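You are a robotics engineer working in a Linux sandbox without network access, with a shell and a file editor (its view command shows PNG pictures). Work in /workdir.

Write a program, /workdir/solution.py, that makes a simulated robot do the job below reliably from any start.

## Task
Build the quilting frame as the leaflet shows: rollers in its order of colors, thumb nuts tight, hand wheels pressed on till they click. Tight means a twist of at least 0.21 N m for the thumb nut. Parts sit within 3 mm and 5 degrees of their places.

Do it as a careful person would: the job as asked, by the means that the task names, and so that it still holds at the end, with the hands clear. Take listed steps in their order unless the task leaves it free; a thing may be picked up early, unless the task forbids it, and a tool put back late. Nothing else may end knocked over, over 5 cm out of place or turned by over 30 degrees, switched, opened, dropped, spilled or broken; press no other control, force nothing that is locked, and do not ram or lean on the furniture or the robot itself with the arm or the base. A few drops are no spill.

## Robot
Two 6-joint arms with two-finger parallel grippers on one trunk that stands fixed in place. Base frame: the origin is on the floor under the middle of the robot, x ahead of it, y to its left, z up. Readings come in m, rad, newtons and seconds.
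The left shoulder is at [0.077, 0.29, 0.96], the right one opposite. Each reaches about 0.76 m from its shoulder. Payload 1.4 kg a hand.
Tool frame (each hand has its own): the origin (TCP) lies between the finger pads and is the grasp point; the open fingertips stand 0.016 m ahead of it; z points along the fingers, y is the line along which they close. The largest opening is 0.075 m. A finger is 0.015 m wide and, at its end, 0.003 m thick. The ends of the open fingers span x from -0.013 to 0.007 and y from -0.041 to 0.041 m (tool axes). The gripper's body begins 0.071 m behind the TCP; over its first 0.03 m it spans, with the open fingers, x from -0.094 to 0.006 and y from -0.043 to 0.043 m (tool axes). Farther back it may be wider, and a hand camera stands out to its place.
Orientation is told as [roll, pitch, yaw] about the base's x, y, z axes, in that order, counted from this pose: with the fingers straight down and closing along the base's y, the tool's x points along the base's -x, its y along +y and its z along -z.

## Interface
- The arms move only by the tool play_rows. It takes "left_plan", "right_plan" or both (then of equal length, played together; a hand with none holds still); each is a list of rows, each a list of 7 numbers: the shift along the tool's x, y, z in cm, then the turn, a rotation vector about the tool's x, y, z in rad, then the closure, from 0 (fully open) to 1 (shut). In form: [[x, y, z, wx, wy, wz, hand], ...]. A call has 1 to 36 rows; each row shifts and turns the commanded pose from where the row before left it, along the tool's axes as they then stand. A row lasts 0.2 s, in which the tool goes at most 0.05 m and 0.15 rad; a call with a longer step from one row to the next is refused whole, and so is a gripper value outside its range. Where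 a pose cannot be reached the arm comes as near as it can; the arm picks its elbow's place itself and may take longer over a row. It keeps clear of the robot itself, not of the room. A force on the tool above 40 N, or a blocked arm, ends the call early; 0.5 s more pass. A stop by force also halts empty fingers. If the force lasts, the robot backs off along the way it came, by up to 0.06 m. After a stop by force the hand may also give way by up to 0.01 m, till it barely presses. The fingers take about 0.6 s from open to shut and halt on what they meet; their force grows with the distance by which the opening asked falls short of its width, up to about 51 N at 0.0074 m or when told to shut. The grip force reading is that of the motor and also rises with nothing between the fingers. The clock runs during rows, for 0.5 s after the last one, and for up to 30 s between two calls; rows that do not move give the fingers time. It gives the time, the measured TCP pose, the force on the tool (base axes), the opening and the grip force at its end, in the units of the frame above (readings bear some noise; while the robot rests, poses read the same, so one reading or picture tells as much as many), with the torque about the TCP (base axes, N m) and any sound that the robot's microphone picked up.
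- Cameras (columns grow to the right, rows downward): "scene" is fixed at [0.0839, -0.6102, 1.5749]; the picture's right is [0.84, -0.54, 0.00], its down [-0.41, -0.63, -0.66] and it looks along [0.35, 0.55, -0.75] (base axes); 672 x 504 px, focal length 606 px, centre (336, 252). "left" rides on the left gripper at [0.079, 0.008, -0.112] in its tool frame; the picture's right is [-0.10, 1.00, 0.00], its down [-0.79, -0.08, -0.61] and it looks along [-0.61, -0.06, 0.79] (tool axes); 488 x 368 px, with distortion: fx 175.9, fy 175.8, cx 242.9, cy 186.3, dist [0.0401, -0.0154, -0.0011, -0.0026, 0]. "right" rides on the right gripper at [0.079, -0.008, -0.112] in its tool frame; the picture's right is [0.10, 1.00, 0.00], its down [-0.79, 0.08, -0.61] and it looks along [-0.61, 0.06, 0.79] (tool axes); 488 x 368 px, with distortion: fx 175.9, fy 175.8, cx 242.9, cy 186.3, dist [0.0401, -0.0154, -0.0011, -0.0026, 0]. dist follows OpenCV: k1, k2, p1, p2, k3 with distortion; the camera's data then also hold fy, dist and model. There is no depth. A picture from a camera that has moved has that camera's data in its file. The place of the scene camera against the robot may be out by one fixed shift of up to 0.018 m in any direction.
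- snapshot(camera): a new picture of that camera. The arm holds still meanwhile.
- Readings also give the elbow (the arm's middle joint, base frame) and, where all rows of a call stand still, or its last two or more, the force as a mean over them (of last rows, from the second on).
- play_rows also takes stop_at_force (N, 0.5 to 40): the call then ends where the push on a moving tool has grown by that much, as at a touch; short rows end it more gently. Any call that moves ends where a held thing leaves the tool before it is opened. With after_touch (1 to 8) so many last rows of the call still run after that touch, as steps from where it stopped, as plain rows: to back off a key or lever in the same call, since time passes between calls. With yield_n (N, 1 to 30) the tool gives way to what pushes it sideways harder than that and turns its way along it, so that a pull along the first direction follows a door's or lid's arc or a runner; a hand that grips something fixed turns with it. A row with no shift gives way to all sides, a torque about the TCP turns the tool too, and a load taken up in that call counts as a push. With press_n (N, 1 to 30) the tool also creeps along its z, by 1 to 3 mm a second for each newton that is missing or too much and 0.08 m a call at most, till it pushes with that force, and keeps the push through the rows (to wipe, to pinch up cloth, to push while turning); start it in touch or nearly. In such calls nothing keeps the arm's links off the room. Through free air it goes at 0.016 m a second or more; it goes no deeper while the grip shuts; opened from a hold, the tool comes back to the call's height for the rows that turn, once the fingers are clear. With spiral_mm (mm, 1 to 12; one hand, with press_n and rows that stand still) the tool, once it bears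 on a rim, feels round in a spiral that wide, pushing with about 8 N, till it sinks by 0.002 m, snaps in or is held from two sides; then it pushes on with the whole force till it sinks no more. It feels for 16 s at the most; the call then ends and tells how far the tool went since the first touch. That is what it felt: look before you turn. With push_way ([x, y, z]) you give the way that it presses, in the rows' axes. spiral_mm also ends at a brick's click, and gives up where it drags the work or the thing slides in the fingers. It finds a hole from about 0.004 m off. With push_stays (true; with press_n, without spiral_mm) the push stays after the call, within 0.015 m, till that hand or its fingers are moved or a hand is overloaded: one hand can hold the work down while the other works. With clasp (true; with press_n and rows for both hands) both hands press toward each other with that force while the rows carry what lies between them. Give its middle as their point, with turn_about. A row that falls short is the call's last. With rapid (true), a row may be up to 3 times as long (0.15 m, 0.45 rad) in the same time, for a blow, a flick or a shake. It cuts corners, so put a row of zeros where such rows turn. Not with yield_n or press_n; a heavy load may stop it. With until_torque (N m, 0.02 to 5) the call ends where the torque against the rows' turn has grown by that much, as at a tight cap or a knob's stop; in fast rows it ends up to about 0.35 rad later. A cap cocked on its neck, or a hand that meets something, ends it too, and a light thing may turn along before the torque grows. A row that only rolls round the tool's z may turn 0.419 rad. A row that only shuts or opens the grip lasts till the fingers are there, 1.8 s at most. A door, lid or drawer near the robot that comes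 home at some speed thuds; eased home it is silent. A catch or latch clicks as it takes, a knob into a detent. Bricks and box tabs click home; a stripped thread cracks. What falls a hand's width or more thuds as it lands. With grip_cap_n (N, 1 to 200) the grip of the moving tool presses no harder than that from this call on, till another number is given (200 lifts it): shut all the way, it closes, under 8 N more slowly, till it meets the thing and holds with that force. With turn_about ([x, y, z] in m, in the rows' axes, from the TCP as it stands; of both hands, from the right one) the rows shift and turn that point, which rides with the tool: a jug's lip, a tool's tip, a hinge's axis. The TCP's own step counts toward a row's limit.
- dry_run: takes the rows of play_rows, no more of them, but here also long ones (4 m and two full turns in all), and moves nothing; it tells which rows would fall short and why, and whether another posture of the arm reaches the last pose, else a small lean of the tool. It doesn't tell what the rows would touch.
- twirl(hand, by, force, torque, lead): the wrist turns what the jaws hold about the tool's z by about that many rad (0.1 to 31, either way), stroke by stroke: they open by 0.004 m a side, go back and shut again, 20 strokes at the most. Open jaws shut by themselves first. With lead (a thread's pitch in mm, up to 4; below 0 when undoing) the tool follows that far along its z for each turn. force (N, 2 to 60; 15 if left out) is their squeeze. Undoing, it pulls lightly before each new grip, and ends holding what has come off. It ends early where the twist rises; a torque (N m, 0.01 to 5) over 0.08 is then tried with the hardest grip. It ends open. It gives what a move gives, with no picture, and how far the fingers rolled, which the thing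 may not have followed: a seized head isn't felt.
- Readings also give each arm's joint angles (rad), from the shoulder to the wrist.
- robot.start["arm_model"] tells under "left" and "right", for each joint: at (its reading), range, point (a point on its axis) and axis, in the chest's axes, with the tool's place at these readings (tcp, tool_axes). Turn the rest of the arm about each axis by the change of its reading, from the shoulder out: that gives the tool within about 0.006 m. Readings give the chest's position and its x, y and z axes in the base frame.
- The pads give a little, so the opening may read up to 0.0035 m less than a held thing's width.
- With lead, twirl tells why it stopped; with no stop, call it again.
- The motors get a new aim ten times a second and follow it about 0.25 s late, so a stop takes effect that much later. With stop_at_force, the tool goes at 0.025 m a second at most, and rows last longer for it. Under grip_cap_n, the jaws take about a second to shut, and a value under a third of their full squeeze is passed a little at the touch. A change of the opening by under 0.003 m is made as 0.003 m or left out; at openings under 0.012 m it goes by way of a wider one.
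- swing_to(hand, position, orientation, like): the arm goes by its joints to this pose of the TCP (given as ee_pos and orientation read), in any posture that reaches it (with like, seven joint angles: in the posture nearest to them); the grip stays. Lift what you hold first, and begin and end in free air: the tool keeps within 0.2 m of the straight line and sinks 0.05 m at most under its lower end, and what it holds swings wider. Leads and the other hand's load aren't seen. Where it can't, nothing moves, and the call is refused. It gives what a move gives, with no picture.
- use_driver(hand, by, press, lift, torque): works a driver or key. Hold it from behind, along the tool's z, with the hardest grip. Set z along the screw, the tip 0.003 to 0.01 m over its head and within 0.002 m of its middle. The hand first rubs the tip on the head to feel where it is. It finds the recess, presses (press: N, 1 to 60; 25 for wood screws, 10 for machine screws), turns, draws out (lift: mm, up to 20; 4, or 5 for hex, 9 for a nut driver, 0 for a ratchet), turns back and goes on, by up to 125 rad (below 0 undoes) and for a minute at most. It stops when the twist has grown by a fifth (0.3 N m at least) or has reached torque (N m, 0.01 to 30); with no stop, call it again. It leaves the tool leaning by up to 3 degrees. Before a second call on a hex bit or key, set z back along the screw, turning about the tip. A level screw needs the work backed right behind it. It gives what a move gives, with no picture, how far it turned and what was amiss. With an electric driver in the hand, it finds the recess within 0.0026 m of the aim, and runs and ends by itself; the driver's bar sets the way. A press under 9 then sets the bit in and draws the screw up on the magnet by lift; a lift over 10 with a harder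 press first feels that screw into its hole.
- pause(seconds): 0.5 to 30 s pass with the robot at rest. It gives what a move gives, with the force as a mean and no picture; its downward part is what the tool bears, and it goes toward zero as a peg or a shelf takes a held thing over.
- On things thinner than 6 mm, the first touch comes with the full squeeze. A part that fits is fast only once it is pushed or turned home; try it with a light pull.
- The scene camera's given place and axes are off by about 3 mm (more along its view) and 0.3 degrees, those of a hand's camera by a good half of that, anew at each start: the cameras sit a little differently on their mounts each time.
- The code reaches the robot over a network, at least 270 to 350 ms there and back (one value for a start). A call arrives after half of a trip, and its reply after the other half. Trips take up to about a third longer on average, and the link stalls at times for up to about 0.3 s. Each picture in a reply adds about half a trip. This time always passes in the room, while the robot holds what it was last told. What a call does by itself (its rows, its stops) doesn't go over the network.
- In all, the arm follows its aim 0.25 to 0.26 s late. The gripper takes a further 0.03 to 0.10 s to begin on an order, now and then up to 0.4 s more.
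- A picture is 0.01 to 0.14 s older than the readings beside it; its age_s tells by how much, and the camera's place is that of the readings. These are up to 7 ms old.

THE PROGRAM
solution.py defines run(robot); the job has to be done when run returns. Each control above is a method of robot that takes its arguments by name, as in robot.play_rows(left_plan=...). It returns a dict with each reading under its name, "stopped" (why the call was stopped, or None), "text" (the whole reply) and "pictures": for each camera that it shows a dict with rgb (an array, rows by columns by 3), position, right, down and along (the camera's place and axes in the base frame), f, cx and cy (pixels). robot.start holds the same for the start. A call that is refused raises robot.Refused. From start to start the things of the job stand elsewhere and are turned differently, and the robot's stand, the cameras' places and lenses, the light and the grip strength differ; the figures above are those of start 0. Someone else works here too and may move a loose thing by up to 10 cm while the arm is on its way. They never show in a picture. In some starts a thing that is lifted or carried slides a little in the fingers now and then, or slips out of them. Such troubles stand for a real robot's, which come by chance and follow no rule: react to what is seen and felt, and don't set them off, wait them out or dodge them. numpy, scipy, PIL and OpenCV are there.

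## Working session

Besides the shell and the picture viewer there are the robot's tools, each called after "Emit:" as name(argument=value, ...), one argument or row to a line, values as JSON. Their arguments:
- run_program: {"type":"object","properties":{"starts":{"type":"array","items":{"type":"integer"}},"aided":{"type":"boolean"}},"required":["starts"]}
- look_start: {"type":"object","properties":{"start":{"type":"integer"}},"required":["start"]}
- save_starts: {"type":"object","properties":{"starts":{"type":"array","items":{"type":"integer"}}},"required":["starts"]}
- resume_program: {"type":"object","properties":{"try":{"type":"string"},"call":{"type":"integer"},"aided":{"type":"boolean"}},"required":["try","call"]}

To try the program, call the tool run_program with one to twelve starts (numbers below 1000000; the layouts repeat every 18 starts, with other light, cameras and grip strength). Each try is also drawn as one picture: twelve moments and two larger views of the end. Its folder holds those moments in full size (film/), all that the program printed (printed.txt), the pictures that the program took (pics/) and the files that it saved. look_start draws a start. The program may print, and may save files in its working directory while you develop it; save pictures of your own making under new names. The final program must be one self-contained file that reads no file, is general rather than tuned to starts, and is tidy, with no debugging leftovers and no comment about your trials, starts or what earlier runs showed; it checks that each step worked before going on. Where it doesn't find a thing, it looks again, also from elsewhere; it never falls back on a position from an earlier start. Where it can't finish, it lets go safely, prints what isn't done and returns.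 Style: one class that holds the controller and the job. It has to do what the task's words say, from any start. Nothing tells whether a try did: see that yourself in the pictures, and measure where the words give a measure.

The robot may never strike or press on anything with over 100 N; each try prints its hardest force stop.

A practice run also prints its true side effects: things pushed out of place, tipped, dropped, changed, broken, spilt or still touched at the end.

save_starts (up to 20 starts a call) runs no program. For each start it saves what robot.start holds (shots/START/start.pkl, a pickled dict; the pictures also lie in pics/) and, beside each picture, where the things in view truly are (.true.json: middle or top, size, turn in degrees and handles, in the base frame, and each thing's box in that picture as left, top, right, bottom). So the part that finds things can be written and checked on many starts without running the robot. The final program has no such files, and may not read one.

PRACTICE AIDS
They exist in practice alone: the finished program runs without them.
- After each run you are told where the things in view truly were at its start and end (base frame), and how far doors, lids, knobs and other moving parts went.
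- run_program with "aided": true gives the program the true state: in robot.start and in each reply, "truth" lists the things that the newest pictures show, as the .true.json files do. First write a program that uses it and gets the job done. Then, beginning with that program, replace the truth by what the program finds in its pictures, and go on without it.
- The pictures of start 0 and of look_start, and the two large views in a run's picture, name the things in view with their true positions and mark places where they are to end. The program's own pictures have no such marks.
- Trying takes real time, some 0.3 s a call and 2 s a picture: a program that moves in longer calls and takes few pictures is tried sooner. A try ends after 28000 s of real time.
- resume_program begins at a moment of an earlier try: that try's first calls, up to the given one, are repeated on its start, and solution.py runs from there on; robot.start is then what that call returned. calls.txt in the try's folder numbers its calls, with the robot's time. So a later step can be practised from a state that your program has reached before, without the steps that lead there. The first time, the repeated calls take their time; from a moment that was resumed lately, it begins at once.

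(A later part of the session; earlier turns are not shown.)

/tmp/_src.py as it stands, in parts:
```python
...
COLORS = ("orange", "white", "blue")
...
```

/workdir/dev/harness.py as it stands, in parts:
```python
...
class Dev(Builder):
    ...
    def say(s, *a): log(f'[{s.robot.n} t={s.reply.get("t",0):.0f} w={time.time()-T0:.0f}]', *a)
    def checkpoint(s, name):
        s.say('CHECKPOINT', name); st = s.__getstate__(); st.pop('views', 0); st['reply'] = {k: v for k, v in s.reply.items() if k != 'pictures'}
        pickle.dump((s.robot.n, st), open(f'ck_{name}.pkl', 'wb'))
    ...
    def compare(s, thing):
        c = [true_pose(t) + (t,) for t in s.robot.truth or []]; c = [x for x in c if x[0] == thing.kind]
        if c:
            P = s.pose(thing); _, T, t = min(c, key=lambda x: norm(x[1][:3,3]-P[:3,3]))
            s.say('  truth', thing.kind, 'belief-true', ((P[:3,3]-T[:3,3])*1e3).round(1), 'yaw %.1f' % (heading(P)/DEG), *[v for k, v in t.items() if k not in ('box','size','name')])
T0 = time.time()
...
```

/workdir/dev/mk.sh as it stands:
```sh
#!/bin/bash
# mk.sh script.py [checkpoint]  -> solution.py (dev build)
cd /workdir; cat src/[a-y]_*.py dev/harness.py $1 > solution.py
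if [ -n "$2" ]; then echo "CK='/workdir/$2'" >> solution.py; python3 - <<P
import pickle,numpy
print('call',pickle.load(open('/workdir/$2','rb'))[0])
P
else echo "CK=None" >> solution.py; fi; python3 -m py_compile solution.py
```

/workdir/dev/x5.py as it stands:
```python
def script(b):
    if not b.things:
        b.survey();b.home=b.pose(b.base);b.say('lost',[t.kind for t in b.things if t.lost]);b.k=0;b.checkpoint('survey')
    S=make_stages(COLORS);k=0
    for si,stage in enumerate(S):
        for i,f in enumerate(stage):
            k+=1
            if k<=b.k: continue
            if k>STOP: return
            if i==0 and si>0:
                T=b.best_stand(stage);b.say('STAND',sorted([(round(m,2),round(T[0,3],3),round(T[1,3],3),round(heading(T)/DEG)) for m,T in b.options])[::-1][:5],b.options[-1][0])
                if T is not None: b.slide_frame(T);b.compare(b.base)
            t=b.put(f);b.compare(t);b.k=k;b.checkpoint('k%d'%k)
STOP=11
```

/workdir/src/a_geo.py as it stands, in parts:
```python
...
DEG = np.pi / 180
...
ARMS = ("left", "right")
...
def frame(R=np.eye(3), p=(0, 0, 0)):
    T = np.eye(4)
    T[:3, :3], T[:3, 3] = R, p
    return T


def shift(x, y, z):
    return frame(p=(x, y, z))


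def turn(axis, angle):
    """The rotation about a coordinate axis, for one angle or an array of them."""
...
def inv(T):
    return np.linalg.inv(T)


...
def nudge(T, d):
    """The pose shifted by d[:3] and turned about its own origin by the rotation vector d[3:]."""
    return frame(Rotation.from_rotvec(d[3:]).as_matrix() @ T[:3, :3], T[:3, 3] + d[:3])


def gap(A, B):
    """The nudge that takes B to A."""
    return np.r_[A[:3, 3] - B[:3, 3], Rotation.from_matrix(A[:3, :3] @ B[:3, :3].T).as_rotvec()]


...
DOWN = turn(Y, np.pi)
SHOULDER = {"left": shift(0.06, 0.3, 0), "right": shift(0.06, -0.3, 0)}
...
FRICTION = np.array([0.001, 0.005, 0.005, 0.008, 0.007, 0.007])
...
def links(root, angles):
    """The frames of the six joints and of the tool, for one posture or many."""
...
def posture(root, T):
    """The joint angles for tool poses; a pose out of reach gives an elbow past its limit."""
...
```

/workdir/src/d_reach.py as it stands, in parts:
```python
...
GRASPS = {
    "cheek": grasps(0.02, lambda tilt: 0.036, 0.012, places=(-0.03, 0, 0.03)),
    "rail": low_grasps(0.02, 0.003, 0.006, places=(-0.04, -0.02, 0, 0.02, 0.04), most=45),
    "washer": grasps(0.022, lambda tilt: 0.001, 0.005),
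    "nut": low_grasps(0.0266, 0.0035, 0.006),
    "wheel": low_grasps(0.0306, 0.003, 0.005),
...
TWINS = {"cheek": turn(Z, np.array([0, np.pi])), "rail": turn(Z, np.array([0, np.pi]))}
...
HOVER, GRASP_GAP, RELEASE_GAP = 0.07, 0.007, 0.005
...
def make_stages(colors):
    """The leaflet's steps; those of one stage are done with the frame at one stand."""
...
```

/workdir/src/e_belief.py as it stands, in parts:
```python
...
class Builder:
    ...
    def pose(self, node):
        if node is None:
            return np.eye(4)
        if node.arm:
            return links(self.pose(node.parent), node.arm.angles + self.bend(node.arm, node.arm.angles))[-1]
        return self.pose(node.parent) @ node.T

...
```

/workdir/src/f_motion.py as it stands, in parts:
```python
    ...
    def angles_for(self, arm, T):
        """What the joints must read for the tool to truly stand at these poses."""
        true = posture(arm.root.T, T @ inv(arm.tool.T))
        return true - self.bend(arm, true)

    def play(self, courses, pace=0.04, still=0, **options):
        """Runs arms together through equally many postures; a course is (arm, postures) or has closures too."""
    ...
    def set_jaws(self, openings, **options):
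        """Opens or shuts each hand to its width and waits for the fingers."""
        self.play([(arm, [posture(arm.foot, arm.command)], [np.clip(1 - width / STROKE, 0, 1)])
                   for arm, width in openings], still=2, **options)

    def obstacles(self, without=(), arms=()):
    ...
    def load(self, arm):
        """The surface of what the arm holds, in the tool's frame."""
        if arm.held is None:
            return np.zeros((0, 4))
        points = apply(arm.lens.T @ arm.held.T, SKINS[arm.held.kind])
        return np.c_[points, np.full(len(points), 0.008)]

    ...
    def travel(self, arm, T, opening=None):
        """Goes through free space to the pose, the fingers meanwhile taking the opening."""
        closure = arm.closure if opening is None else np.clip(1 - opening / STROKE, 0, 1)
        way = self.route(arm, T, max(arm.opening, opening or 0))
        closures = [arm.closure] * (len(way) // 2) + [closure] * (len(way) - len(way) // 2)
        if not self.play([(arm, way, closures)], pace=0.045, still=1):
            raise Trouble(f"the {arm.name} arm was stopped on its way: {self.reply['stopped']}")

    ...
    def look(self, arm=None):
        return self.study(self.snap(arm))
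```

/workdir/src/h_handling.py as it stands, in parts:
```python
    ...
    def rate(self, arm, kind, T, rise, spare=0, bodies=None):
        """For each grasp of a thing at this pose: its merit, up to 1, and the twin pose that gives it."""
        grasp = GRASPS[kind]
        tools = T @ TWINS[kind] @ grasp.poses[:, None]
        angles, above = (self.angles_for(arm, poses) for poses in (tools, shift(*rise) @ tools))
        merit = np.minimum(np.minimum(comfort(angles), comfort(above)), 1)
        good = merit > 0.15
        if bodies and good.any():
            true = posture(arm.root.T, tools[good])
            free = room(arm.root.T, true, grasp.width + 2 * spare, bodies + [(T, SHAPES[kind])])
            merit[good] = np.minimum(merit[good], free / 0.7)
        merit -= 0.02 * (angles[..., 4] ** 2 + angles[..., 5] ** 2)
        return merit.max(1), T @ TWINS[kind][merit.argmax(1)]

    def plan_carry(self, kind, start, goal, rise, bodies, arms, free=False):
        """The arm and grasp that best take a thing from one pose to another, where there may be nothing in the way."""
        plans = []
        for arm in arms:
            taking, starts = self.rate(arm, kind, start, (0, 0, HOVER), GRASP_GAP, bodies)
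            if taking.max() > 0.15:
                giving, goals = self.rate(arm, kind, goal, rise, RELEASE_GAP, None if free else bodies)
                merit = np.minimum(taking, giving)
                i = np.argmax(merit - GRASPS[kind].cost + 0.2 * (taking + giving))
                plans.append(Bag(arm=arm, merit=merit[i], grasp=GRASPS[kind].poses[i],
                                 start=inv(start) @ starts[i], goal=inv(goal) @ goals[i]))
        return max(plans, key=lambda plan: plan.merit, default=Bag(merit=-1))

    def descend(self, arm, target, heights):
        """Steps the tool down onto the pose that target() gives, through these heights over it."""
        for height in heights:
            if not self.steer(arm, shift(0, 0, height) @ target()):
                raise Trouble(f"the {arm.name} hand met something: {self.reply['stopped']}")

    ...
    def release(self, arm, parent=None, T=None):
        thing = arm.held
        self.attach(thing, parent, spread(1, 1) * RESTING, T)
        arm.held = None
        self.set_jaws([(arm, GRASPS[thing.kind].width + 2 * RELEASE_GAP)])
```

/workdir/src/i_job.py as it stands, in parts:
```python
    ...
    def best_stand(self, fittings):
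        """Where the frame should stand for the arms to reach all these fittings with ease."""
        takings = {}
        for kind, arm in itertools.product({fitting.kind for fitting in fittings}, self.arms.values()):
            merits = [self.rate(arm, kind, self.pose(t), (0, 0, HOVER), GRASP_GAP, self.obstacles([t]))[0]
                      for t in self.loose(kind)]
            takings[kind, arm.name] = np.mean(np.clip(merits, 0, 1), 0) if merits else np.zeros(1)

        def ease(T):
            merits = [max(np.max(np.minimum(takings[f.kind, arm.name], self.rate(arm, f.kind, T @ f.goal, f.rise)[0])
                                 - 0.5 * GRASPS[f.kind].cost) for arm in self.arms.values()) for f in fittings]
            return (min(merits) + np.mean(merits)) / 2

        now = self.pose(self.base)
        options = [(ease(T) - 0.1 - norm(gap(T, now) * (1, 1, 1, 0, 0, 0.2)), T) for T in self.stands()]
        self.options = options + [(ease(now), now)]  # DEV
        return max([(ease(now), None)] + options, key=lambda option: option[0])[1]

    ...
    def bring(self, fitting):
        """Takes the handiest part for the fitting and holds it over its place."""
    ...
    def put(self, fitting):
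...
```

```bash
cd /workdir && for d in 014_start2 014_start4; do echo == $d; grep -h "TAKE\|STAND\|truth\|!!\|jaws\|CHECK" runs/$d/log.txt | cut -c1-190 | sed 's/ w=[0-9]*//; s/belief-true//'; done
```

```text
== 014_start2
[16 t=34] CHECKPOINT survey
[17 t=59] TAKE cheek [ 0.56  -0.245  0.74 ] right merit 0.78 [-3.277  0.    38.294] tilt 55
[25 t=76]   jaws [('r', 0, 0.0195, 58.9)]
[27 t=78]   truth cheek  [-0.7  1.9  2.3] yaw 0.1 [0.556, -0.247, 0.83] -90.0 1 [0.801, 0.859]
[42 t=108]   truth cheek  [ 0.3  0.3 -1.3] yaw -1.7 [0.562, 0.092, 0.788] -92.0 0 [0.76, 0.815]
[43 t=109]   jaws [('r', 0.03, 0.0296, 0.0)]
[45 t=111]   truth cheek  [-0.6  0.9 -0. ] yaw -1.7 [0.563, 0.092, 0.785] -92.0 0 [0.758, 0.813]
[45 t=111] CHECKPOINT k1
[45 t=111] TAKE cheek [ 0.539 -0.19   0.74 ] right merit 0.79 [-1.69   0.    39.625] tilt 25
[53 t=127]   jaws [('r', 0, 0.0197, 59.2)]
[55 t=129]   truth cheek  [-0.4  1.5  0.1] yaw 4.9 [0.541, -0.19, 0.834] -85.0 0 [0.806, 0.862]
[70 t=157]   truth cheek  [-1.3  0.8 -1. ] yaw -1.6 [0.557, -0.108, 0.786] -92.0 0 [0.758, 0.813]
[71 t=158]   jaws [('r', 0.03, 0.0298, 0.0)]
[73 t=160]   truth cheek  [-1.7  1.5 -0.1] yaw -1.7 [0.557, -0.108, 0.785] -92.0 0 [0.758, 0.813]
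[73 t=160] CHECKPOINT k2
[73 t=160] STAND [(0.74, 0.514, -0.027, -19), (0.73, 0.514, -0.027, -25), (0.72, 0.513, -0.047, -25), (0.71, 0.513, -0.047, -19), (0.41, 0.529, -0.007, -10)] 0.15296614303637107
[88 t=190]   jaws [('l', 0, 0.0195, 58.7), ('r', 0, 0.0197, 59.8)]
[90 t=195]   jaws [('l', 0.034, 0.0334, 0.1), ('r', 0.034, 0.0338, 0.1)]
[93 t=197]   truth base  [-1.5  0.9 -0.1] yaw -17.6 [0.524, -0.026, 0.792] -108.0 0 [0.74, 0.845]
[94 t=204] TAKE orange [0.569 0.168 0.76 ] left merit 0.92 [-2.588  0.     9.659] tilt 15
[102 t=217]   jaws [('l', 0, 0.0237, 59.4)]
[104 t=219]   truth orange  [ 1.   1.8 -0.1] yaw -0.1 [0.562, 0.166, 0.825] -90.0 90 [0.809, 0.841]
[115 t=240]   truth orange  [-1.6  0.3  0.4] yaw 72.4 [0.467, -0.014, 0.807] -18.0 90 [0.789, 0.824]
[116 t=242]   jaws [('l', 0.035, 0.0346, 0.0)]
[118 t=244]   truth orange  [-6.8  2.  -6.5] yaw 72.6 [0.472, -0.016, 0.813] -18.0 86 [0.789, 0.838]
[118 t=244] CHECKPOINT k3
[118 t=244] TAKE white [0.57  0.272 0.76 ] left merit 0.93 [-2.588  0.     9.659] tilt 15
[126 t=263]   jaws [('l', 0, 0.0235, 59.4)]
[128 t=264]   truth white  [ 0.2  3.3 -0.1] yaw -0.3 [0.562, 0.268, 0.825] -90.0 90 [0.809, 0.841]
[139 t=286]   truth white  [-2.   0.3 -1.3] yaw 72.3 [0.523, -0.032, 0.808] -18.0 90 [0.793, 0.822]
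[140 t=288]   jaws [('l', 0.035, 0.0355, 0.0)]
[142 t=290]   truth white  [-1.8  0.6  0.5] yaw 72.5 [0.524, -0.033, 0.806] -18.0 90 [0.789, 0.824]
[142 t=290] CHECKPOINT k4
[142 t=290] TAKE blue [0.57 0.22 0.76] left merit 0.83 [-2.588  0.     9.659] tilt 15
[150 t=307]   jaws [('l', 0, 0.0234, 59.2)]
[152 t=309]   truth blue  [-0.3  3.3 -0.2] yaw -0.4 [0.563, 0.216, 0.825] -90.0 90 [0.809, 0.841]
[163 t=331]   truth blue  [-1.   1.2 -2. ] yaw 72.1 [0.577, -0.049, 0.811] -17.0 93 [0.79, 0.833]
[164 t=334]   jaws [('l', 0.035, 0.0354, 0.1)]
[166 t=336]   truth blue  [-0.6  0.5  0.5] yaw 72.6 [0.578, -0.05, 0.806] -17.0 90 [0.791, 0.821]
[166 t=336] CHECKPOINT k5
[166 t=336] STAND [(0.57, 0.514, -0.027, -10), (0.57, 0.499, -0.006, -10), (0.57, 0.499, -0.026, -10), (0.56, 0.498, -0.046, -10), (0.55, 0.499, -0.006, -1)] 0.34344257985850635
[181 t=369]   jaws [('l', 0, 0.0197, 58.7), ('r', 0, 0.0197, 58.6)]
[183 t=373]   jaws [('l', 0.034, 0.0338, 0.1), ('r', 0.034, 0.0338, 0.2)]
[186 t=375]   truth base  [-2.8  1.1 -0.1] yaw -11.7 [0.508, -0.024, 0.792] -102.0 0 [0.74, 0.845]
[187 t=382] TAKE rail [ 0.596 -0.314  0.74 ] right merit 0.85 [-47.071   0.     19.263] tilt 45
[195 t=396]   jaws [('r', 0, 0.0186, 59.6)]
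[197 t=398]   truth rail  [-0.1  0.6  0.4] yaw -0.1 [0.597, -0.314, 0.815] -90.0 1 [0.808, 0.822]
[209 t=422]   truth rail  [-1.3  2.5  0.9] yaw -11.7 [0.527, 0.073, 0.821] -102.0 1 [0.813, 0.829]
[210 t=423]   jaws [('r', 0.03, 0.0296, 0.0)]
[212 t=425]   truth rail  [-0.9  2.  -0. ] yaw -11.8 [0.527, 0.073, 0.82] -102.0 0 [0.813, 0.827]
[212 t=425] CHECKPOINT k6
[212 t=425] TAKE rail [ 0.541 -0.365  0.74 ] right merit 0.85 [-20.872   0.     19.549] tilt 5
[220 t=442]   jaws [('r', 0, 0.019, 59.2)]
[222 t=444]   truth rail  [-1.3  1.8  0.4] yaw 2.2 [0.544, -0.367, 0.813] -88.0 0 [0.806, 0.821]
[234 t=466]   truth rail  [-2.   2.9  0.4] yaw -11.6 [0.487, -0.122, 0.824] -102.0 1 [0.816, 0.831]
[235 t=468]   jaws [('r', 0.03, 0.0301, 0.1)]
[237 t=469]   truth rail  [-1.5  1.1 -1.1] yaw -11.7 [0.487, -0.122, 0.822] -102.0 9 [0.814, 0.831]
[237 t=469] CHECKPOINT k7
[238 t=475] TAKE washer [0.55  0.408 0.755] left merit 0.82 [-6.309  0.    10.011] tilt 35
[246 t=490]   jaws [('l', 0, 0.0194, 59.1)]
[248 t=492]   truth washer  [1.  1.6 0.1] yaw 8.7 [0.548, 0.407, 0.824] -11.0 0 [0.823, 0.825]
[259 t=512]   truth washer  [-1.2  0.7  1.9] yaw -21.8 [0.619, 0.055, 0.836] -42.0 1 [0.835, 0.837]
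[260 t=514]   jaws [('l', 0.032, 0.0323, 0.2)]
[262 t=516]   truth washer  [-1.   1.3 -0. ] yaw -21.8 [0.619, 0.055, 0.828] -42.0 0 [0.827, 0.829]
[262 t=516] CHECKPOINT k8
[262 t=516] TAKE washer [0.604 0.401 0.755] left merit 0.68 [-9.011  0.     7.309] tilt 55
[270 t=532]   jaws [('l', 0, 0.0194, 59.3)]
[272 t=534]   truth washer  [1.  1.1 0.8] yaw 8.7 [0.601, 0.401, 0.823] -13.0 0 [0.822, 0.824]
[283 t=556]   truth washer  [-1.7  0.3 -0.3] yaw -31.8 [0.578, -0.14, 0.837] -53.0 0 [0.836, 0.838]
[284 t=558]   jaws [('l', 0.032, 0.0323, 0.0)]
[286 t=560]   truth washer  [-1.9  1.4 -0.1] yaw -31.8 [0.578, -0.141, 0.83] -53.0 9 [0.827, 0.834]
[286 t=560] CHECKPOINT k9
[286 t=560] TAKE washer [0.497 0.416 0.755] left merit 1.00 [-0.  0. 12.] tilt 0
[294 t=578]   jaws [('l', 0, 0.0205, 58.9)]
[296 t=580]   truth washer  [0.5 1.4 0.4] yaw -1.3 [0.495, 0.415, 0.821] -9.0 0 [0.82, 0.822]
[307 t=599]   truth washer  [-2.3  1.4 -1.5] yaw -32.1 [0.438, 0.092, 0.839] -40.0 0 [0.838, 0.84]
[308 t=601]   jaws [('l', 0.032, 0.0325, 0.0)]
[310 t=603]   truth washer  [-0.7  1.9 -0.1] yaw -31.8 [0.438, 0.092, 0.828] -40.0 0 [0.827, 0.829]
[310 t=603] CHECKPOINT k10
[310 t=603] TAKE washer [0.443 0.424 0.755] left merit 0.82 [-6.309  0.    10.011] tilt 35
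[318 t=619]   jaws [('l', 0, 0.0206, 58.4)]
[320 t=621]   truth washer  [0.9 2.  1.2] yaw 38.8 [0.441, 0.423, 0.824] -6.0 3 [0.823, 0.826]
[331 t=643]   truth washer  [-3.3  2.3 -0. ] yaw -21.7 [0.398, -0.104, 0.838] -67.0 2 [0.836, 0.839]
[332 t=646]   jaws [('l', 0.032, 0.0317, 0.1)]
[334 t=647]   truth washer  [-2.2  1.5 -0.1] yaw -21.7 [0.397, -0.104, 0.83] -67.0 9 [0.827, 0.834]
[334 t=647] CHECKPOINT k11
== 014_start4
[16 t=33] CHECKPOINT survey
[17 t=60] TAKE cheek [ 0.558 -0.191  0.74 ] right merit 0.36 [-3.277  0.    38.294] tilt 55
[25 t=75]   jaws [('r', 0, 0.0197, 58.5)]
[27 t=77]   truth cheek  [-1.5 -0.7  1.7] yaw -0.1 [0.556, -0.191, 0.831] -90.0 1 [0.802, 0.86]
[42 t=105]   truth cheek  [-0.9 -3.   2.2] yaw -7.8 [0.55, 0.085, 0.786] -98.0 0 [0.758, 0.813]
[43 t=107]   jaws [('r', 0.03, 0.0297, 0.0)]
[45 t=109]   truth cheek  [-1.2 -2.4 -0. ] yaw -7.9 [0.55, 0.085, 0.785] -98.0 0 [0.758, 0.813]
[45 t=109] CHECKPOINT k1
[45 t=109] TAKE cheek [ 0.517 -0.237  0.74 ] right merit 0.79 [-1.368  0.    39.759] tilt 20
[53 t=124]   jaws [('r', 0, 0.0197, 58.0)]
[55 t=126]   truth cheek  [-2.1 -1.3  0.2] yaw -0.5 [0.518, -0.236, 0.833] -90.0 1 [0.804, 0.861]
[70 t=153]   truth cheek  [-2.4 -2.1 -2.7] yaw -7.6 [0.525, -0.113, 0.789] -97.0 0 [0.761, 0.817]
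[71 t=154]   jaws [('r', 0.03, 0.0297, 0.0)]
[73 t=156]   truth cheek  [-3.1 -1.6 -0. ] yaw -7.9 [0.525, -0.113, 0.785] -98.0 0 [0.758, 0.813]
[73 t=156] CHECKPOINT k2
[73 t=156] STAND [(0.77, 0.52, -0.036, -19), (0.7, 0.505, -0.036, -19), (0.68, 0.52, -0.056, -19), (0.59, 0.505, -0.056, -19), (0.25, 0.536, -0.016, -10)] 0.19378798805196806
[88 t=184]   jaws [('l', 0, 0.0195, 58.2), ('r', 0, 0.0197, 58.2)]
[90 t=188]   jaws [('l', 0.034, 0.0335, 0.0), ('r', 0.034, 0.0337, 0.1)]
[93 t=190]   truth base  [-1.9 -1.4 -0. ] yaw -16.3 [0.529, -0.029, 0.792] -106.0 0 [0.74, 0.845]
[94 t=197] TAKE orange [0.568 0.164 0.76 ] left merit 0.81 [-21.736   0.      9.848] tilt 10
[102 t=209]   jaws [('l', 0, 0.0236, 57.7)]
[104 t=211]   truth orange  [-1.  -2.3  0.6] yaw 0.2 [0.564, 0.165, 0.825] -90.0 90 [0.81, 0.84]
[115 t=232]   truth orange  [-1.8 -1.6 -2.2] yaw 75.5 [0.479, -0.02, 0.82] -13.0 91 [0.802, 0.839]
[116 t=234]   jaws [('l', 0.035, 0.0347, 0.1)]
[118 t=235]   truth orange  [-2.8 12.1 -7.5] yaw 73.9 [0.478, -0.021, 0.814] 150.0 86 [0.791, 0.836]
[118 t=235] CHECKPOINT k3
[118 t=235] TAKE white [0.569 0.268 0.76 ] left merit 0.80 [-2.588  0.     9.659] tilt 15
[126 t=253]   jaws [('l', 0, 0.0236, 58.3)]
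[128 t=255]   truth white  [-1.4 -0.5  0.1] yaw -0.2 [0.565, 0.267, 0.824] -90.0 90 [0.809, 0.84]
[139 t=276]   truth white  [-1.  -3.4 -1.3] yaw 73.6 [0.529, -0.034, 0.817] -16.0 92 [0.797, 0.837]
[140 t=277]   jaws [('l', 0.035, 0.0345, 0.2)]
[142 t=279]   truth white  [-7.2 -0.7 -9.5] yaw 73.7 [0.533, -0.036, 0.816] -16.0 95 [0.788, 0.843]
[142 t=279] CHECKPOINT k4
[142 t=279] TAKE blue [0.569 0.216 0.76 ] left merit 0.16 [-1.736  0.     9.848] tilt 10
[150 t=295]   jaws [('l', 0, 0.0236, 57.7)]
[152 t=297]   truth blue  [ 0.8 -1.6  1.3] yaw 0.1 [0.564, 0.214, 0.822] -90.0 90 [0.807, 0.838]
```

View /workdir/runs/014_start2/film.png

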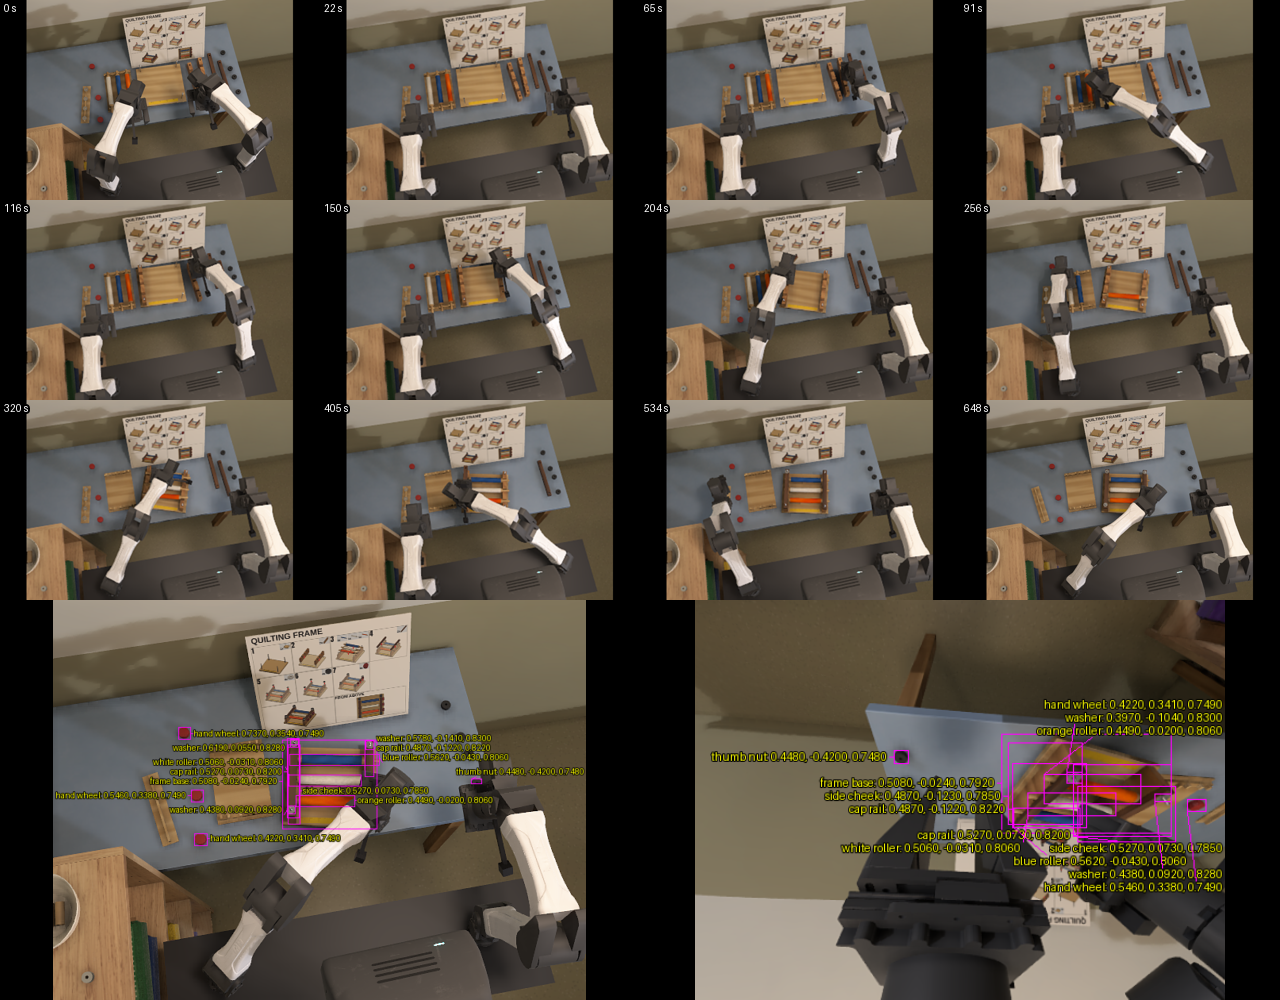

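```bash
cd /workdir
python3 - <<'E'
def sub(f,a,b,n=1):
    s=open(f).read();assert a in s,(f,a);open(f,'w').write(s.replace(a,b,n))
def cut(f,a,b,new):
    s=open(f).read();i=s.index(a);j=s.index(b,i);open(f,'w').write(s[:i]+new+s[j:])
f='/workdir/src/h_handling.py'
sub(f,'"""For each grasp of a thing at this pose: its merit, up to 1, and the twin pose that gives it."""','"""The merit, up to 1, of each grasp on each twin of a thing at this pose."""')
cut(f,'        merit -= 0.02 * (angles','    def plan_carry','''        return merit - 0.02 * (angles[..., 4] ** 2 + angles[..., 5] ** 2)

''')
cut(f,'            taking, starts = self.rate','        return max(plans','''            taking = self.rate(arm, kind, start, (0, 0, HOVER), GRASP_GAP, bodies)
            if taking.max() > 0.15:
                giving = self.rate(arm, kind, goal, rise, RELEASE_GAP, None if free else bodies)
                merit = np.minimum(taking.max(1), giving.max(1))
                i = np.argmax(merit - GRASPS[kind].cost + 0.2 * (taking.max(1) + giving.max(1)))
                plans.append(Bag(arm=arm, merit=merit[i], index=i, grasp=GRASPS[kind].poses[i],
                                 start=TWINS[kind][taking[i].argmax()], goal=TWINS[kind][giving[i].argmax()]))
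''')
f='/workdir/src/i_job.py'
sub(f,'self.obstacles([t]))[0]','self.obstacles([t])).max(1)')
sub(f,'f.rise)[0])','f.rise).max(1))')
E
cat > dev/x6.py <<'E'
def runs(ok):
    best=(0,0)
    for i in range(36):
        n=0
        while n<36 and ok[(i+n)%36]: n+=1
        best=max(best,(n,i))
    return best
def script(b):
    S=make_stages(COLORS)[2];f=S[8]
    for ff in S[6:]:
        for arm in b.arms.values():
            M=b.rate(arm,'nut',b.pose(b.base)@ff.goal,(0,0,.01),.004,b.obstacles());b.say(ff.seat[:2,3],arm.name,[runs(m>.3)[0] for m in M])
    arm,nut,plan,target=b.bring(f)
    M=b.rate(arm,'nut',b.pose(b.base)@f.goal,(0,0,.01),.004,b.obstacles());n,i=runs(M[plan.index]>.3);b.say(n,i)
    lo,hi=i*10*DEG,(i+n-1)*10*DEG;plan.goal=turn(Z,hi)
    b.travel(arm,shift(*f.rise)@target());b.look(arm)
    b.descend(arm,target,f.entry+np.array([.012,.008]));b.look(arm)
    for h in (.005,.002,0,-.002,-.004,-.006,-.008):
        b.descend(arm,target,[f.entry+h]);b.look(arm);b.compare(nut)
        if gap(b.pose(arm.tool),shift(0,0,f.entry+h)@target())[2]>.002: break
    vars(b).update(nut=nut,lo=lo,hi=hi,f=f,hold=inv(arm.lens.T@nut.T));b.checkpoint('nut')
    z=(inv(b.pose(b.base))@b.pose(nut))[2,3];hold=b.hold
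    def at(a,z): return b.pose(b.base)@shift(*f.seat[:2,3],z)@turn(Z,a)@hold
    for k in range(6):
        A=np.linspace(hi,lo,n+1)[1:]
        b.play([(arm,b.angles_for(arm,np.array([at(a,z-.002) for a in A]))+arm.bias)],still=1);b.say('turned',b.reply['right_wrist_torque'],b.reply['right_ft_force'],gap(b.pose(arm.tool),at(lo,z))*U);b.look(arm);b.compare(nut)
        if arm.held: b.release(arm,b.base)
        else: b.set_jaws([(arm,.036)])
        b.play([(arm,b.angles_for(arm,np.array([at(a,z) for a in np.linspace(lo,hi,n+1)[1:]])))],still=1);b.look(arm);b.compare(nut)
        b.set_jaws([(arm,0)],grip_cap_n=20)
E
dev/mk.sh dev/x6.py runs/014_start2/ck_k11.pkl
```

```text
call 334
```

Emit:
resume_program(
  try="014_start2",
  call=334,
  aided=true,
)

```text
start 2: the program ran to its end; ended at 801 s after 57 calls; force stops 0; side effects: none; picture: runs/015_start2/film.png
truly, at the start (base frame, m): frame base middle [0.559, -0.009, 0.792], turned -92.0 degrees; side cheek middle [0.54, -0.191, 0.767], turned -85.0 degrees; cap rail middle [0.597, -0.315, 0.747], turned -90.0 degrees; side cheek middle [0.56, -0.246, 0.767], turned -90.0 degrees; cap rail middle [0.543, -0.366, 0.747], turned -88.0 degrees; orange roller middle [0.563, 0.167, 0.76], turned -90.0 degrees; white roller middle [0.563, 0.271, 0.76], turned -90.0 degrees; blue roller middle [0.563, 0.219, 0.76], turned -90.0 degrees; washer middle [0.442, 0.421, 0.756], turned -8.0 degrees; washer middle [0.496, 0.413, 0.756], turned -8.0 degrees; washer middle [0.549, 0.406, 0.756], turned -8.0 degrees; washer middle [0.603, 0.398, 0.756], turned -8.0 degrees; hand wheel middle [0.422, 0.341, 0.749], turned 3.0 degrees; hand wheel middle [0.546, 0.338, 0.749], turned -5.0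 degrees; hand wheel middle [0.737, 0.354, 0.749], turned -27.0 degrees; thumb nut middle [0.448, -0.42, 0.748], turned 3.0 degrees
truly, at the end (base frame, m): frame base middle [0.508, -0.024, 0.792], turned -102.0 degrees; side cheek middle [0.487, -0.123, 0.785], turned -102.0 degrees; cap rail middle [0.527, 0.073, 0.82], turned -102.0 degrees; side cheek middle [0.527, 0.073, 0.785], turned -102.0 degrees; cap rail middle [0.487, -0.122, 0.822], turned -102.0 degrees; orange roller middle [0.449, -0.02, 0.806], turned -12.0 degrees; white roller middle [0.506, -0.031, 0.806], turned -12.0 degrees; blue roller middle [0.562, -0.043, 0.806], turned -12.0 degrees; washer middle [0.397, -0.104, 0.83], turned -67.0 degrees; washer middle [0.437, 0.093, 0.828], turned -47.0 degrees; washer middle [0.619, 0.055, 0.828], turned -42.0 degrees; washer middle [0.578, -0.141, 0.83], turned -53.0 degrees; hand wheel middle [0.422, 0.341, 0.749], turned 3.0 degrees; hand wheel middle [0.546, 0.338, 0.749], turned -5.0 degrees; hand wheel middle [0.737, 0.354, 0.749], turned -27.0 degrees; thumb nut middle [0.448, -0.42, 0.748], turned 3.0 degrees
```

```bash
cd /workdir && cut -c1-170 runs/015_start2/log.txt | sed 's/ w=[0-9]*//; s/belief-true//' | awk '/look/{print substr($0,1,75); next}{print}'; ls runs/015_start2 | head -50 | tr '\n' ' '
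```

```text
[334 t=647] [0.093 0.1  ] left [0, 0, 0, 0, 0, 0, 0, 5, 8, 10, 11, 11]
[334 t=647] [0.093 0.1  ] right [0, 0, 0, 0, 0, 0, 0, 0, 0, 2, 6, 8]
[334 t=647] [ 0.093 -0.1  ] left [0, 0, 0, 0, 0, 0, 0, 0, 0, 0, 2, 5]
[334 t=647] [ 0.093 -0.1  ] right [0, 0, 0, 0, 9, 11, 13, 13, 15, 15, 15, 15]
[334 t=647] [-0.093  0.1  ] left [24, 24, 24, 22, 22, 22, 22, 20, 20, 19, 18, 18]
[334 t=647] [-0.093  0.1  ] right [0, 0, 0, 0, 7, 11, 13, 13, 14, 15, 15, 15]
[334 t=647] [-0.093 -0.1  ] left [1, 0, 0, 6, 13, 14, 15, 15, 15, 15, 15, 15]
[334 t=647] [-0.093 -0.1  ] right [25, 23, 23, 23, 23, 21, 21, 21, 19, 19, 19, 17]
[335 t=655] TAKE nut [ 0.59  -0.411  0.74 ] right merit 1.00 [-4.226  0.    20.959] tilt 25
[337 t=661] look 337 right jump [-0.054  0.606  0.366  0.036  0.023  0.014]
[339 t=665]   steer r err [-2.1  2.  -1.5  0.1  0.5  0.3] F [-1.4, 1.1, 2.8] z 36.9
[340 t=665] look 340 right jump [-0.061  0.567  0.343 -0.015  0.039 -0.003]
[341 t=667]   steer r err [-2.8  0.7 -1.3  0.1  0.7  0.1] F [-2.2, 0.6, 2.2] z 28.4
[342 t=669]   steer r err [-0.8  0.2 -0.2  0.   0.3  0.1] F [-1.0, 0.3, 2.1] z 20.7
[343 t=671]   jaws [('r', 0, 0.0264, 59.4)]
[345 t=672] look 345 right jump [-0.926  0.304 -0.419  0.026  0.081 -0.04 ]
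[345 t=672]   truth nut  [143.6   7.7  64.3] yaw -11.4 [0.448, -0.42, 0.748] 3.0 0 [0.74, 0.757]
[346 t=681] 11 1
[348 t=684] look 348 right jump [-0.234  0.822  1.286  0.248 -0.243  0.158]
[349 t=686]   steer r err [-2.5 -0.4 -0.1 -0.2 -0.1  0.4] F [2.0, 2.0, -1.2] z 136.9
[350 t=688]   steer r err [ 1.7  1.2  3.2  0.4 -0.6  0.2] F [-4.6, -4.4, -2.0] z 136.2
[351 t=688] look 351 right jump [-0.249 -0.337 -0.233 -0.111 -0.01  -0.007]
[352 t=690]   steer r err [-3.6 -2.7 -4.1 -0.9  0.5  0.3] F [6.2, 6.1, 2.4] z 126.0
[353 t=690] look 353 right jump [ 1.032 -1.553 -0.523 -0.034 -0.025 -0.227]
[353 t=690]   truth nut  [-16.  510.1 105.2] yaw 98.3 [0.448, -0.42, 0.748] 3.0 0 [0.74, 0.757]
[354 t=692]   steer r err [ 2.   2.   2.5  0.  -0.5  0.1] F [-0.5, -0.8, 0.9] z 129.7
[355 t=692] look 355 right jump [ 0.174 -0.211  0.837  0.063 -0.096 -0.039]
[355 t=692]   truth nut  [-10.1 515.6 110.2] yaw 98.3 [0.448, -0.42, 0.748] 3.0 0 [0.74, 0.757]
[355 t=692] CHECKPOINT nut
[356 t=699] turned [0.03, 0.01, 0.07] [-5.1, -8.8, -1.0] [ 2.065  1.859  1.582  0.796 -0.475  0.806]
[357 t=699] look 357 right jump [-0.356  0.575  0.609 -0.046 -0.093 -0.147]
[357 t=699]   truth nut  [ -8.4 517.5 112. ] yaw -1.3 [0.448, -0.42, 0.748] 3.0 0 [0.74, 0.757]
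[357 t=699]   truth nut  [ -8.4 517.5 112. ] yaw -1.3 [0.448, -0.42, 0.748] 3.0 0 [0.74, 0.757]
[358 t=701]   jaws [('r', 0.0366, 0.0363, 0.1)]
[360 t=707] look 360 right jump [-0.26   0.417  0.612  0.075 -0.198  0.072]
[360 t=707]   truth nut  [ -8.6 517.4 112. ] yaw -1.3 [0.448, -0.42, 0.748] 3.0 0 [0.74, 0.757]
[361 t=711]   jaws [('r', 0, 0.0, 45.7)]
[362 t=716] turned [0.01, 0.0, 0.02] [2.1, 0.4, 0.8] [ 0.992  1.832 -0.035  0.511 -0.004  1.   ]
[363 t=716] look 363 right jump [-0.103  0.245 -0.349 -0.086  0.016 -0.087]
[363 t=716]   truth nut  [ -8.5 517.1 112. ] yaw -1.2 [0.448, -0.42, 0.748] 3.0 0 [0.74, 0.757]
[364 t=719]   jaws [('r', 0.036, 0.036, 0.0)]
[366 t=724] look 366 right jump [-0.393  0.093  0.573  0.05  -0.104  0.043]
[366 t=724]   truth nut  [ -8.5 517.1 112. ] yaw -1.2 [0.448, -0.42, 0.748] 3.0 0 [0.74, 0.757]
[367 t=729]   jaws [('r', 0, 0.0, 0.1)]
[368 t=734] turned [0.05, 0.03, 0.04] [-6.1, -8.0, -1.7] [ 1.913  3.059  0.671  0.528 -0.285  0.661]
[369 t=734] look 369 right jump [-0.185  0.031  0.152 -0.02  -0.076 -0.115]
[369 t=734]   truth nut  [ -8.5 517.  112. ] yaw -1.2 [0.448, -0.42, 0.748] 3.0 0 [0.74, 0.757]
[370 t=737]   jaws [('r', 0.036, 0.036, 0.1)]
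[372 t=742] look 372 right jump [-0.107  0.252  0.466  0.096 -0.149  0.17 ]
[372 t=742]   truth nut  [ -8.5 517.  112. ] yaw -1.2 [0.448, -0.42, 0.748] 3.0 0 [0.74, 0.757]
[373 t=746]   jaws [('r', 0, 0.001, 0.1)]
[374 t=752] turned [0.03, 0.01, 0.06] [2.7, 2.0, 1.5] [-0.215  0.418 -0.769  0.244  0.351  0.74 ]
[375 t=752] look 375 right jump [-0.239 -0.047 -0.132 -0.018 -0.001 -0.095]
[375 t=752]   truth nut  [ -8.5 517.  112. ] yaw -1.2 [0.448, -0.42, 0.748] 3.0 0 [0.74, 0.757]
[376 t=755]   jaws [('r', 0.036, 0.036, 0.1)]
[378 t=760] look 378 right jump [-0.467  0.172  0.428 -0.041 -0.102  0.057]
[378 t=760]   truth nut  [ -8.5 517.  112. ] yaw -1.2 [0.448, -0.42, 0.748] 3.0 0 [0.74, 0.757]
[379 t=765]   jaws [('r', 0, 0.0, 0.0)]
[380 t=770] turned [0.06, 0.01, 0.08] [-4.9, -8.4, -0.9] [ 1.251  2.497  0.892  0.613 -0.24   0.823]
[381 t=770] look 381 right jump [-0.064 -0.064  0.388  0.027 -0.086 -0.084]
[381 t=770]   truth nut  [ -8.5 517.  112. ] yaw -1.2 [0.448, -0.42, 0.748] 3.0 0 [0.74, 0.757]
[382 t=773]   jaws [('r', 0.036, 0.036, 0.0)]
[384 t=778] look 384 right jump [-0.081 -0.048  0.237  0.098 -0.058  0.103]
[384 t=778]   truth nut  [ -8.5 517.  112. ] yaw -1.2 [0.448, -0.42, 0.748] 3.0 0 [0.74, 0.757]
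[385 t=783]   jaws [('r', 0, 0.0, 0.0)]
[386 t=788] turned [0.05, -0.02, 0.09] [-5.8, -7.6, -1.9] [1.318 2.218 1.329 0.686 0.032 0.764]
[387 t=788] look 387 right jump [ 0.052 -0.079  0.125  0.036 -0.037 -0.132]
[387 t=788]   truth nut  [ -8.5 517.  112. ] yaw -1.2 [0.448, -0.42, 0.748] 3.0 0 [0.74, 0.757]
[388 t=790]   jaws [('r', 0.036, 0.036, 0.0)]
[390 t=796] look 390 right jump [ 0.218 -0.082  0.073  0.095 -0.102  0.152]
[390 t=796]   truth nut  [ -8.5 517.  112. ] yaw -1.2 [0.448, -0.42, 0.748] 3.0 0 [0.74, 0.757]
[391 t=801]   jaws [('r', 0, 0.0, 0.0)]
calls.txt ck_nut.pkl film film.png log.txt o0337.jpg o0340.jpg o0345.jpg o0348.jpg o0351.jpg o0353.jpg o0355.jpg o0357.jpg o0360.jpg o0363.jpg o0366.jpg o0369.jpg o0372.jpg o0375.jpg o0378.jpg o0381.jpg o0384.jpg o0387.jpg o0390.jpg pics printed.txt rec.pkl solution.py 
```

```bash
cd /workdir && cat > dev/ov.py <<'E'
import sys,cv2,numpy as np
# ov.py DIR cols x0 y0 w h scale n... : crops of overlays ('p' prefix: raw picture)
d=sys.argv[1];cols,x,y,w,h=map(int,sys.argv[2:7]);s=float(sys.argv[7]);ims=[]
import glob
for n in sys.argv[8:]:
    if n[0]=='p':
        f=glob.glob(f'runs/{d}/pics/{int(n[1:]):03d}_*.png')[0];im=cv2.imread(f);im=im[::-1,::-1] if im.shape[0]==368 else im;im=cv2.resize(im,None,fx=2,fy=2,interpolation=cv2.INTER_CUBIC)
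    else: im=cv2.imread(f'runs/{d}/o{int(n):04d}.jpg')
    im=cv2.resize(im[y:y+h,x:x+w],(int(w*s),int(h*s)),interpolation=cv2.INTER_CUBIC);cv2.putText(im,n,(4,16),0,.55,(0,255,255),1);ims.append(im)
while len(ims)%cols: ims.append(ims[0]*0)
cv2.imwrite('v/a.png',np.vstack([np.hstack(ims[i:i+cols]) for i in range(0,len(ims),cols)]))
E
python3 dev/ov.py 015_start2 3 300 250 400 330 1.2 340 345 351 355 357 360; ls runs/015_start2/pics | head -3; python3 - <<'E'
import pickle
r=pickle.load(open('/workdir/runs/015_start2/rec.pkl','rb'))
import numpy as np
for n,f,kw,x in r[:24]:
    if f=='play_rows' and n>=349: print(n,len(kw['right_plan']),np.sum(kw['right_plan'],0).round(3),x['right_joint angles'],x.get('heard'))
E
```

```text
379_left.json
379_left.png
382_right.json
349 4 [ 0.366 -0.093  0.784  0.005 -0.009 -0.008  4.   ] [0.771, 1.056, 0.0, 0.625, 1.178, 1.239, -0.955] None
350 3 [ 1.36e-01 -2.90e-01  3.40e-01  7.00e-03 -2.00e-03  1.00e-03  3.00e+00] [0.768, 1.058, 0.0, 0.627, 1.159, 1.239, -0.955] None
352 5 [ 0.496  0.772  0.763 -0.025  0.018  0.007  5.   ] [0.773, 1.056, 0.0, 0.665, 1.152, 1.239, -0.955] None
354 3 [-0.28  -0.406  0.057  0.017 -0.011 -0.006  3.   ] [0.773, 1.07, 0.0, 0.625, 1.154, 1.239, -0.953] None
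356 23 [-1.750e-01  8.410e-01 -4.880e-01  7.500e-01  2.000e-02  1.586e+00
  2.300e+01] [0.88, 1.031, 0.0, 0.693, 1.084, 1.936, 0.791] None
358 3 [ 0.    -0.    -0.     0.    -0.    -0.     1.536] [0.88, 1.031, 0.0, 0.691, 1.086, 1.936, 0.794] None
```

View /workdir/v/a.png

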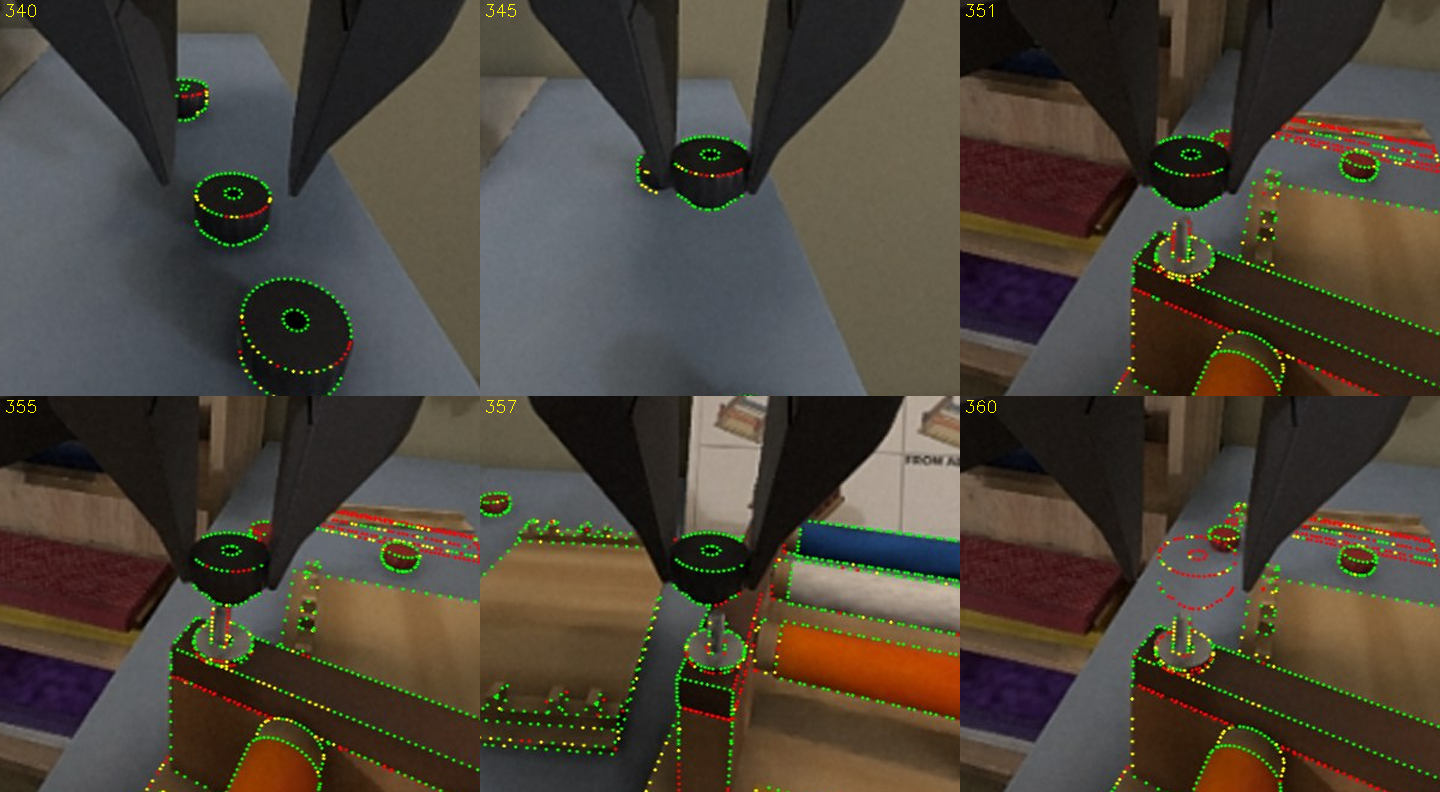

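```bash
cd /workdir && cat > dev/c2.py <<'E'
from lib import *
from scipy.optimize import least_squares
def data(d,name):
    r=pickle.load(open(d+'/rec.pkl','rb'));foot=shift(0,0,.96)@SHOULDER[name]
    def rd(x): return frame(Rotation.from_euler('xyz',x[name+'_orientation']).as_matrix(),x[name+'_ee_pos'])@DOWN
    C=None;out=[]
    for n,f,kw,x in r:
        if f!='play_rows': continue
        rows=kw.get(name+'_plan') or [];Cs=[]
        if C is None: C=rd(x);M=C;C0=C;continue
        for row in rows: C=C@frame(Rotation.from_rotvec(row[3:6]).as_matrix(),np.array(row[:3])/100);Cs.append(C)
        if rows: out.append(Bag(n=n,Cs=np.array(Cs),q0=posture(foot,M),q=posture(foot,rd(x)),M=rd(x),held=x[name+'_gripper_force']>10,still=sum(not np.any(np.abs(r_[:6])>1e-6) for r_ in rows),rows=len(rows),F=x[name+'_ft_force']))
        M=rd(x)
        if x['stopped']: break
    return foot,C0,out
if __name__=='__main__':
  for d in sys.argv[1:]:
   for name in ARMS:
    foot,C0,D=data('runs/'+d,name);D=[e for e in D if not e.held or '012' in d]
    if len(D)<15: continue
    def pred(p,e):
        W=nudge(C0,p[:6])@inv(C0);q=e.q0
        for c in posture(foot,W@e.Cs): q=np.clip(q,c-p[6:12],c+p[6:12])
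        return q
    def res(p): return np.array([gap(links(foot,pred(p,e))[-1],e.M)*np.r_[1e3,1e3,1e3,200,200,200] for e in D])
    p0=np.r_[np.zeros(6),FRICTION];s=least_squares(lambda p:res(p).ravel(),p0,x_scale=1e-3,diff_step=None,loss='soft_l1',f_scale=1,max_nfev=15)
    R=res(s.x);sm=np.array([e.still==2 for e in D])
    print(d,name,len(D),'D',(s.x[:6]*1e3).round(1),'F',(s.x[6:]*1e3).round(1),'rms0',res(p0).std(0).round(2),'steer',R[sm].std(0).round(2),'other',R[~sm].std(0).round(2))
    print('    joint',(np.array([pred(s.x,e)-e.q for e in D])[sm].std(0)*1e3).round(1))
E
python3 dev/c2.py 012_start0 014_start2 014_start4
```

```text
012_start0 right 251 D [  2.6   0.9  -0.3  -2.5 -14.7   5. ] F [ 1.9  4.6  2.   9.8  8.8 10. ] rms0 [1.19 1.29 1.4  0.86 1.12 0.69] steer [0.85 0.62 1.15 0.39 0.64 0.37] other [0.76 1.04 1.02 0.49 0.69 0.47]
    joint [1.4 3.6 7.4 6.2 1.7 1.7]
014_start2 left 68 D [ 2.   1.9  0.9  6.8 -9.6 -9.3] F [ 1.5  6.1  1.6 10.2  8.7 11.9] rms0 [2.02 1.33 1.87 0.94 1.26 1.14] steer [0.92 0.75 0.72 0.37 0.53 0.42] other [1.75 0.95 1.54 0.64 1.19 0.66]
    joint [1.7 3.5 6.  5.1 1.7 2.2]
014_start2 right 48 D [ 0.  -0.5  0.4  2.5  2.3 -3.6] F [ 0.4  5.4  1.8 10.2  7.1 10.2] rms0 [1.94 0.83 1.77 0.67 1.3  0.57] steer [0.87 0.76 0.9  0.54 0.77 0.5 ] other [1.36 0.8  1.49 0.58 1.06 0.41]
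    joint [1.7 2.8 5.4 5.8 2.  2.2]
014_start4 left 30 D [  0.6  -2.9   0.7  -1.9  -8.8 -10.1] F [ 0.7  3.8  2.8 10.8  7.1 10.6] rms0 [1.76 1.28 1.42 0.8  1.29 0.71] steer [0.78 0.61 0.53 0.15 0.51 0.39] other [1.6  1.11 0.98 0.62 1.02 0.56]
    joint [ 1.   7.5 14.6  9.2  0.9  2. ]
014_start4 right 26 D [-0.4 -0.3 -0.8 -1.5  2.6  0.6] F [ 0.8  4.4  2.8 10.5  8.7 11. ] rms0 [1.51 0.89 1.35 0.57 1.15 0.75] steer [0.79 0.49 1.14 0.27 0.75 0.34] other [1.15 1.06 1.16 0.53 0.99 0.47]
    joint [1.6 4.3 8.2 7.6 2.4 1.1]
```

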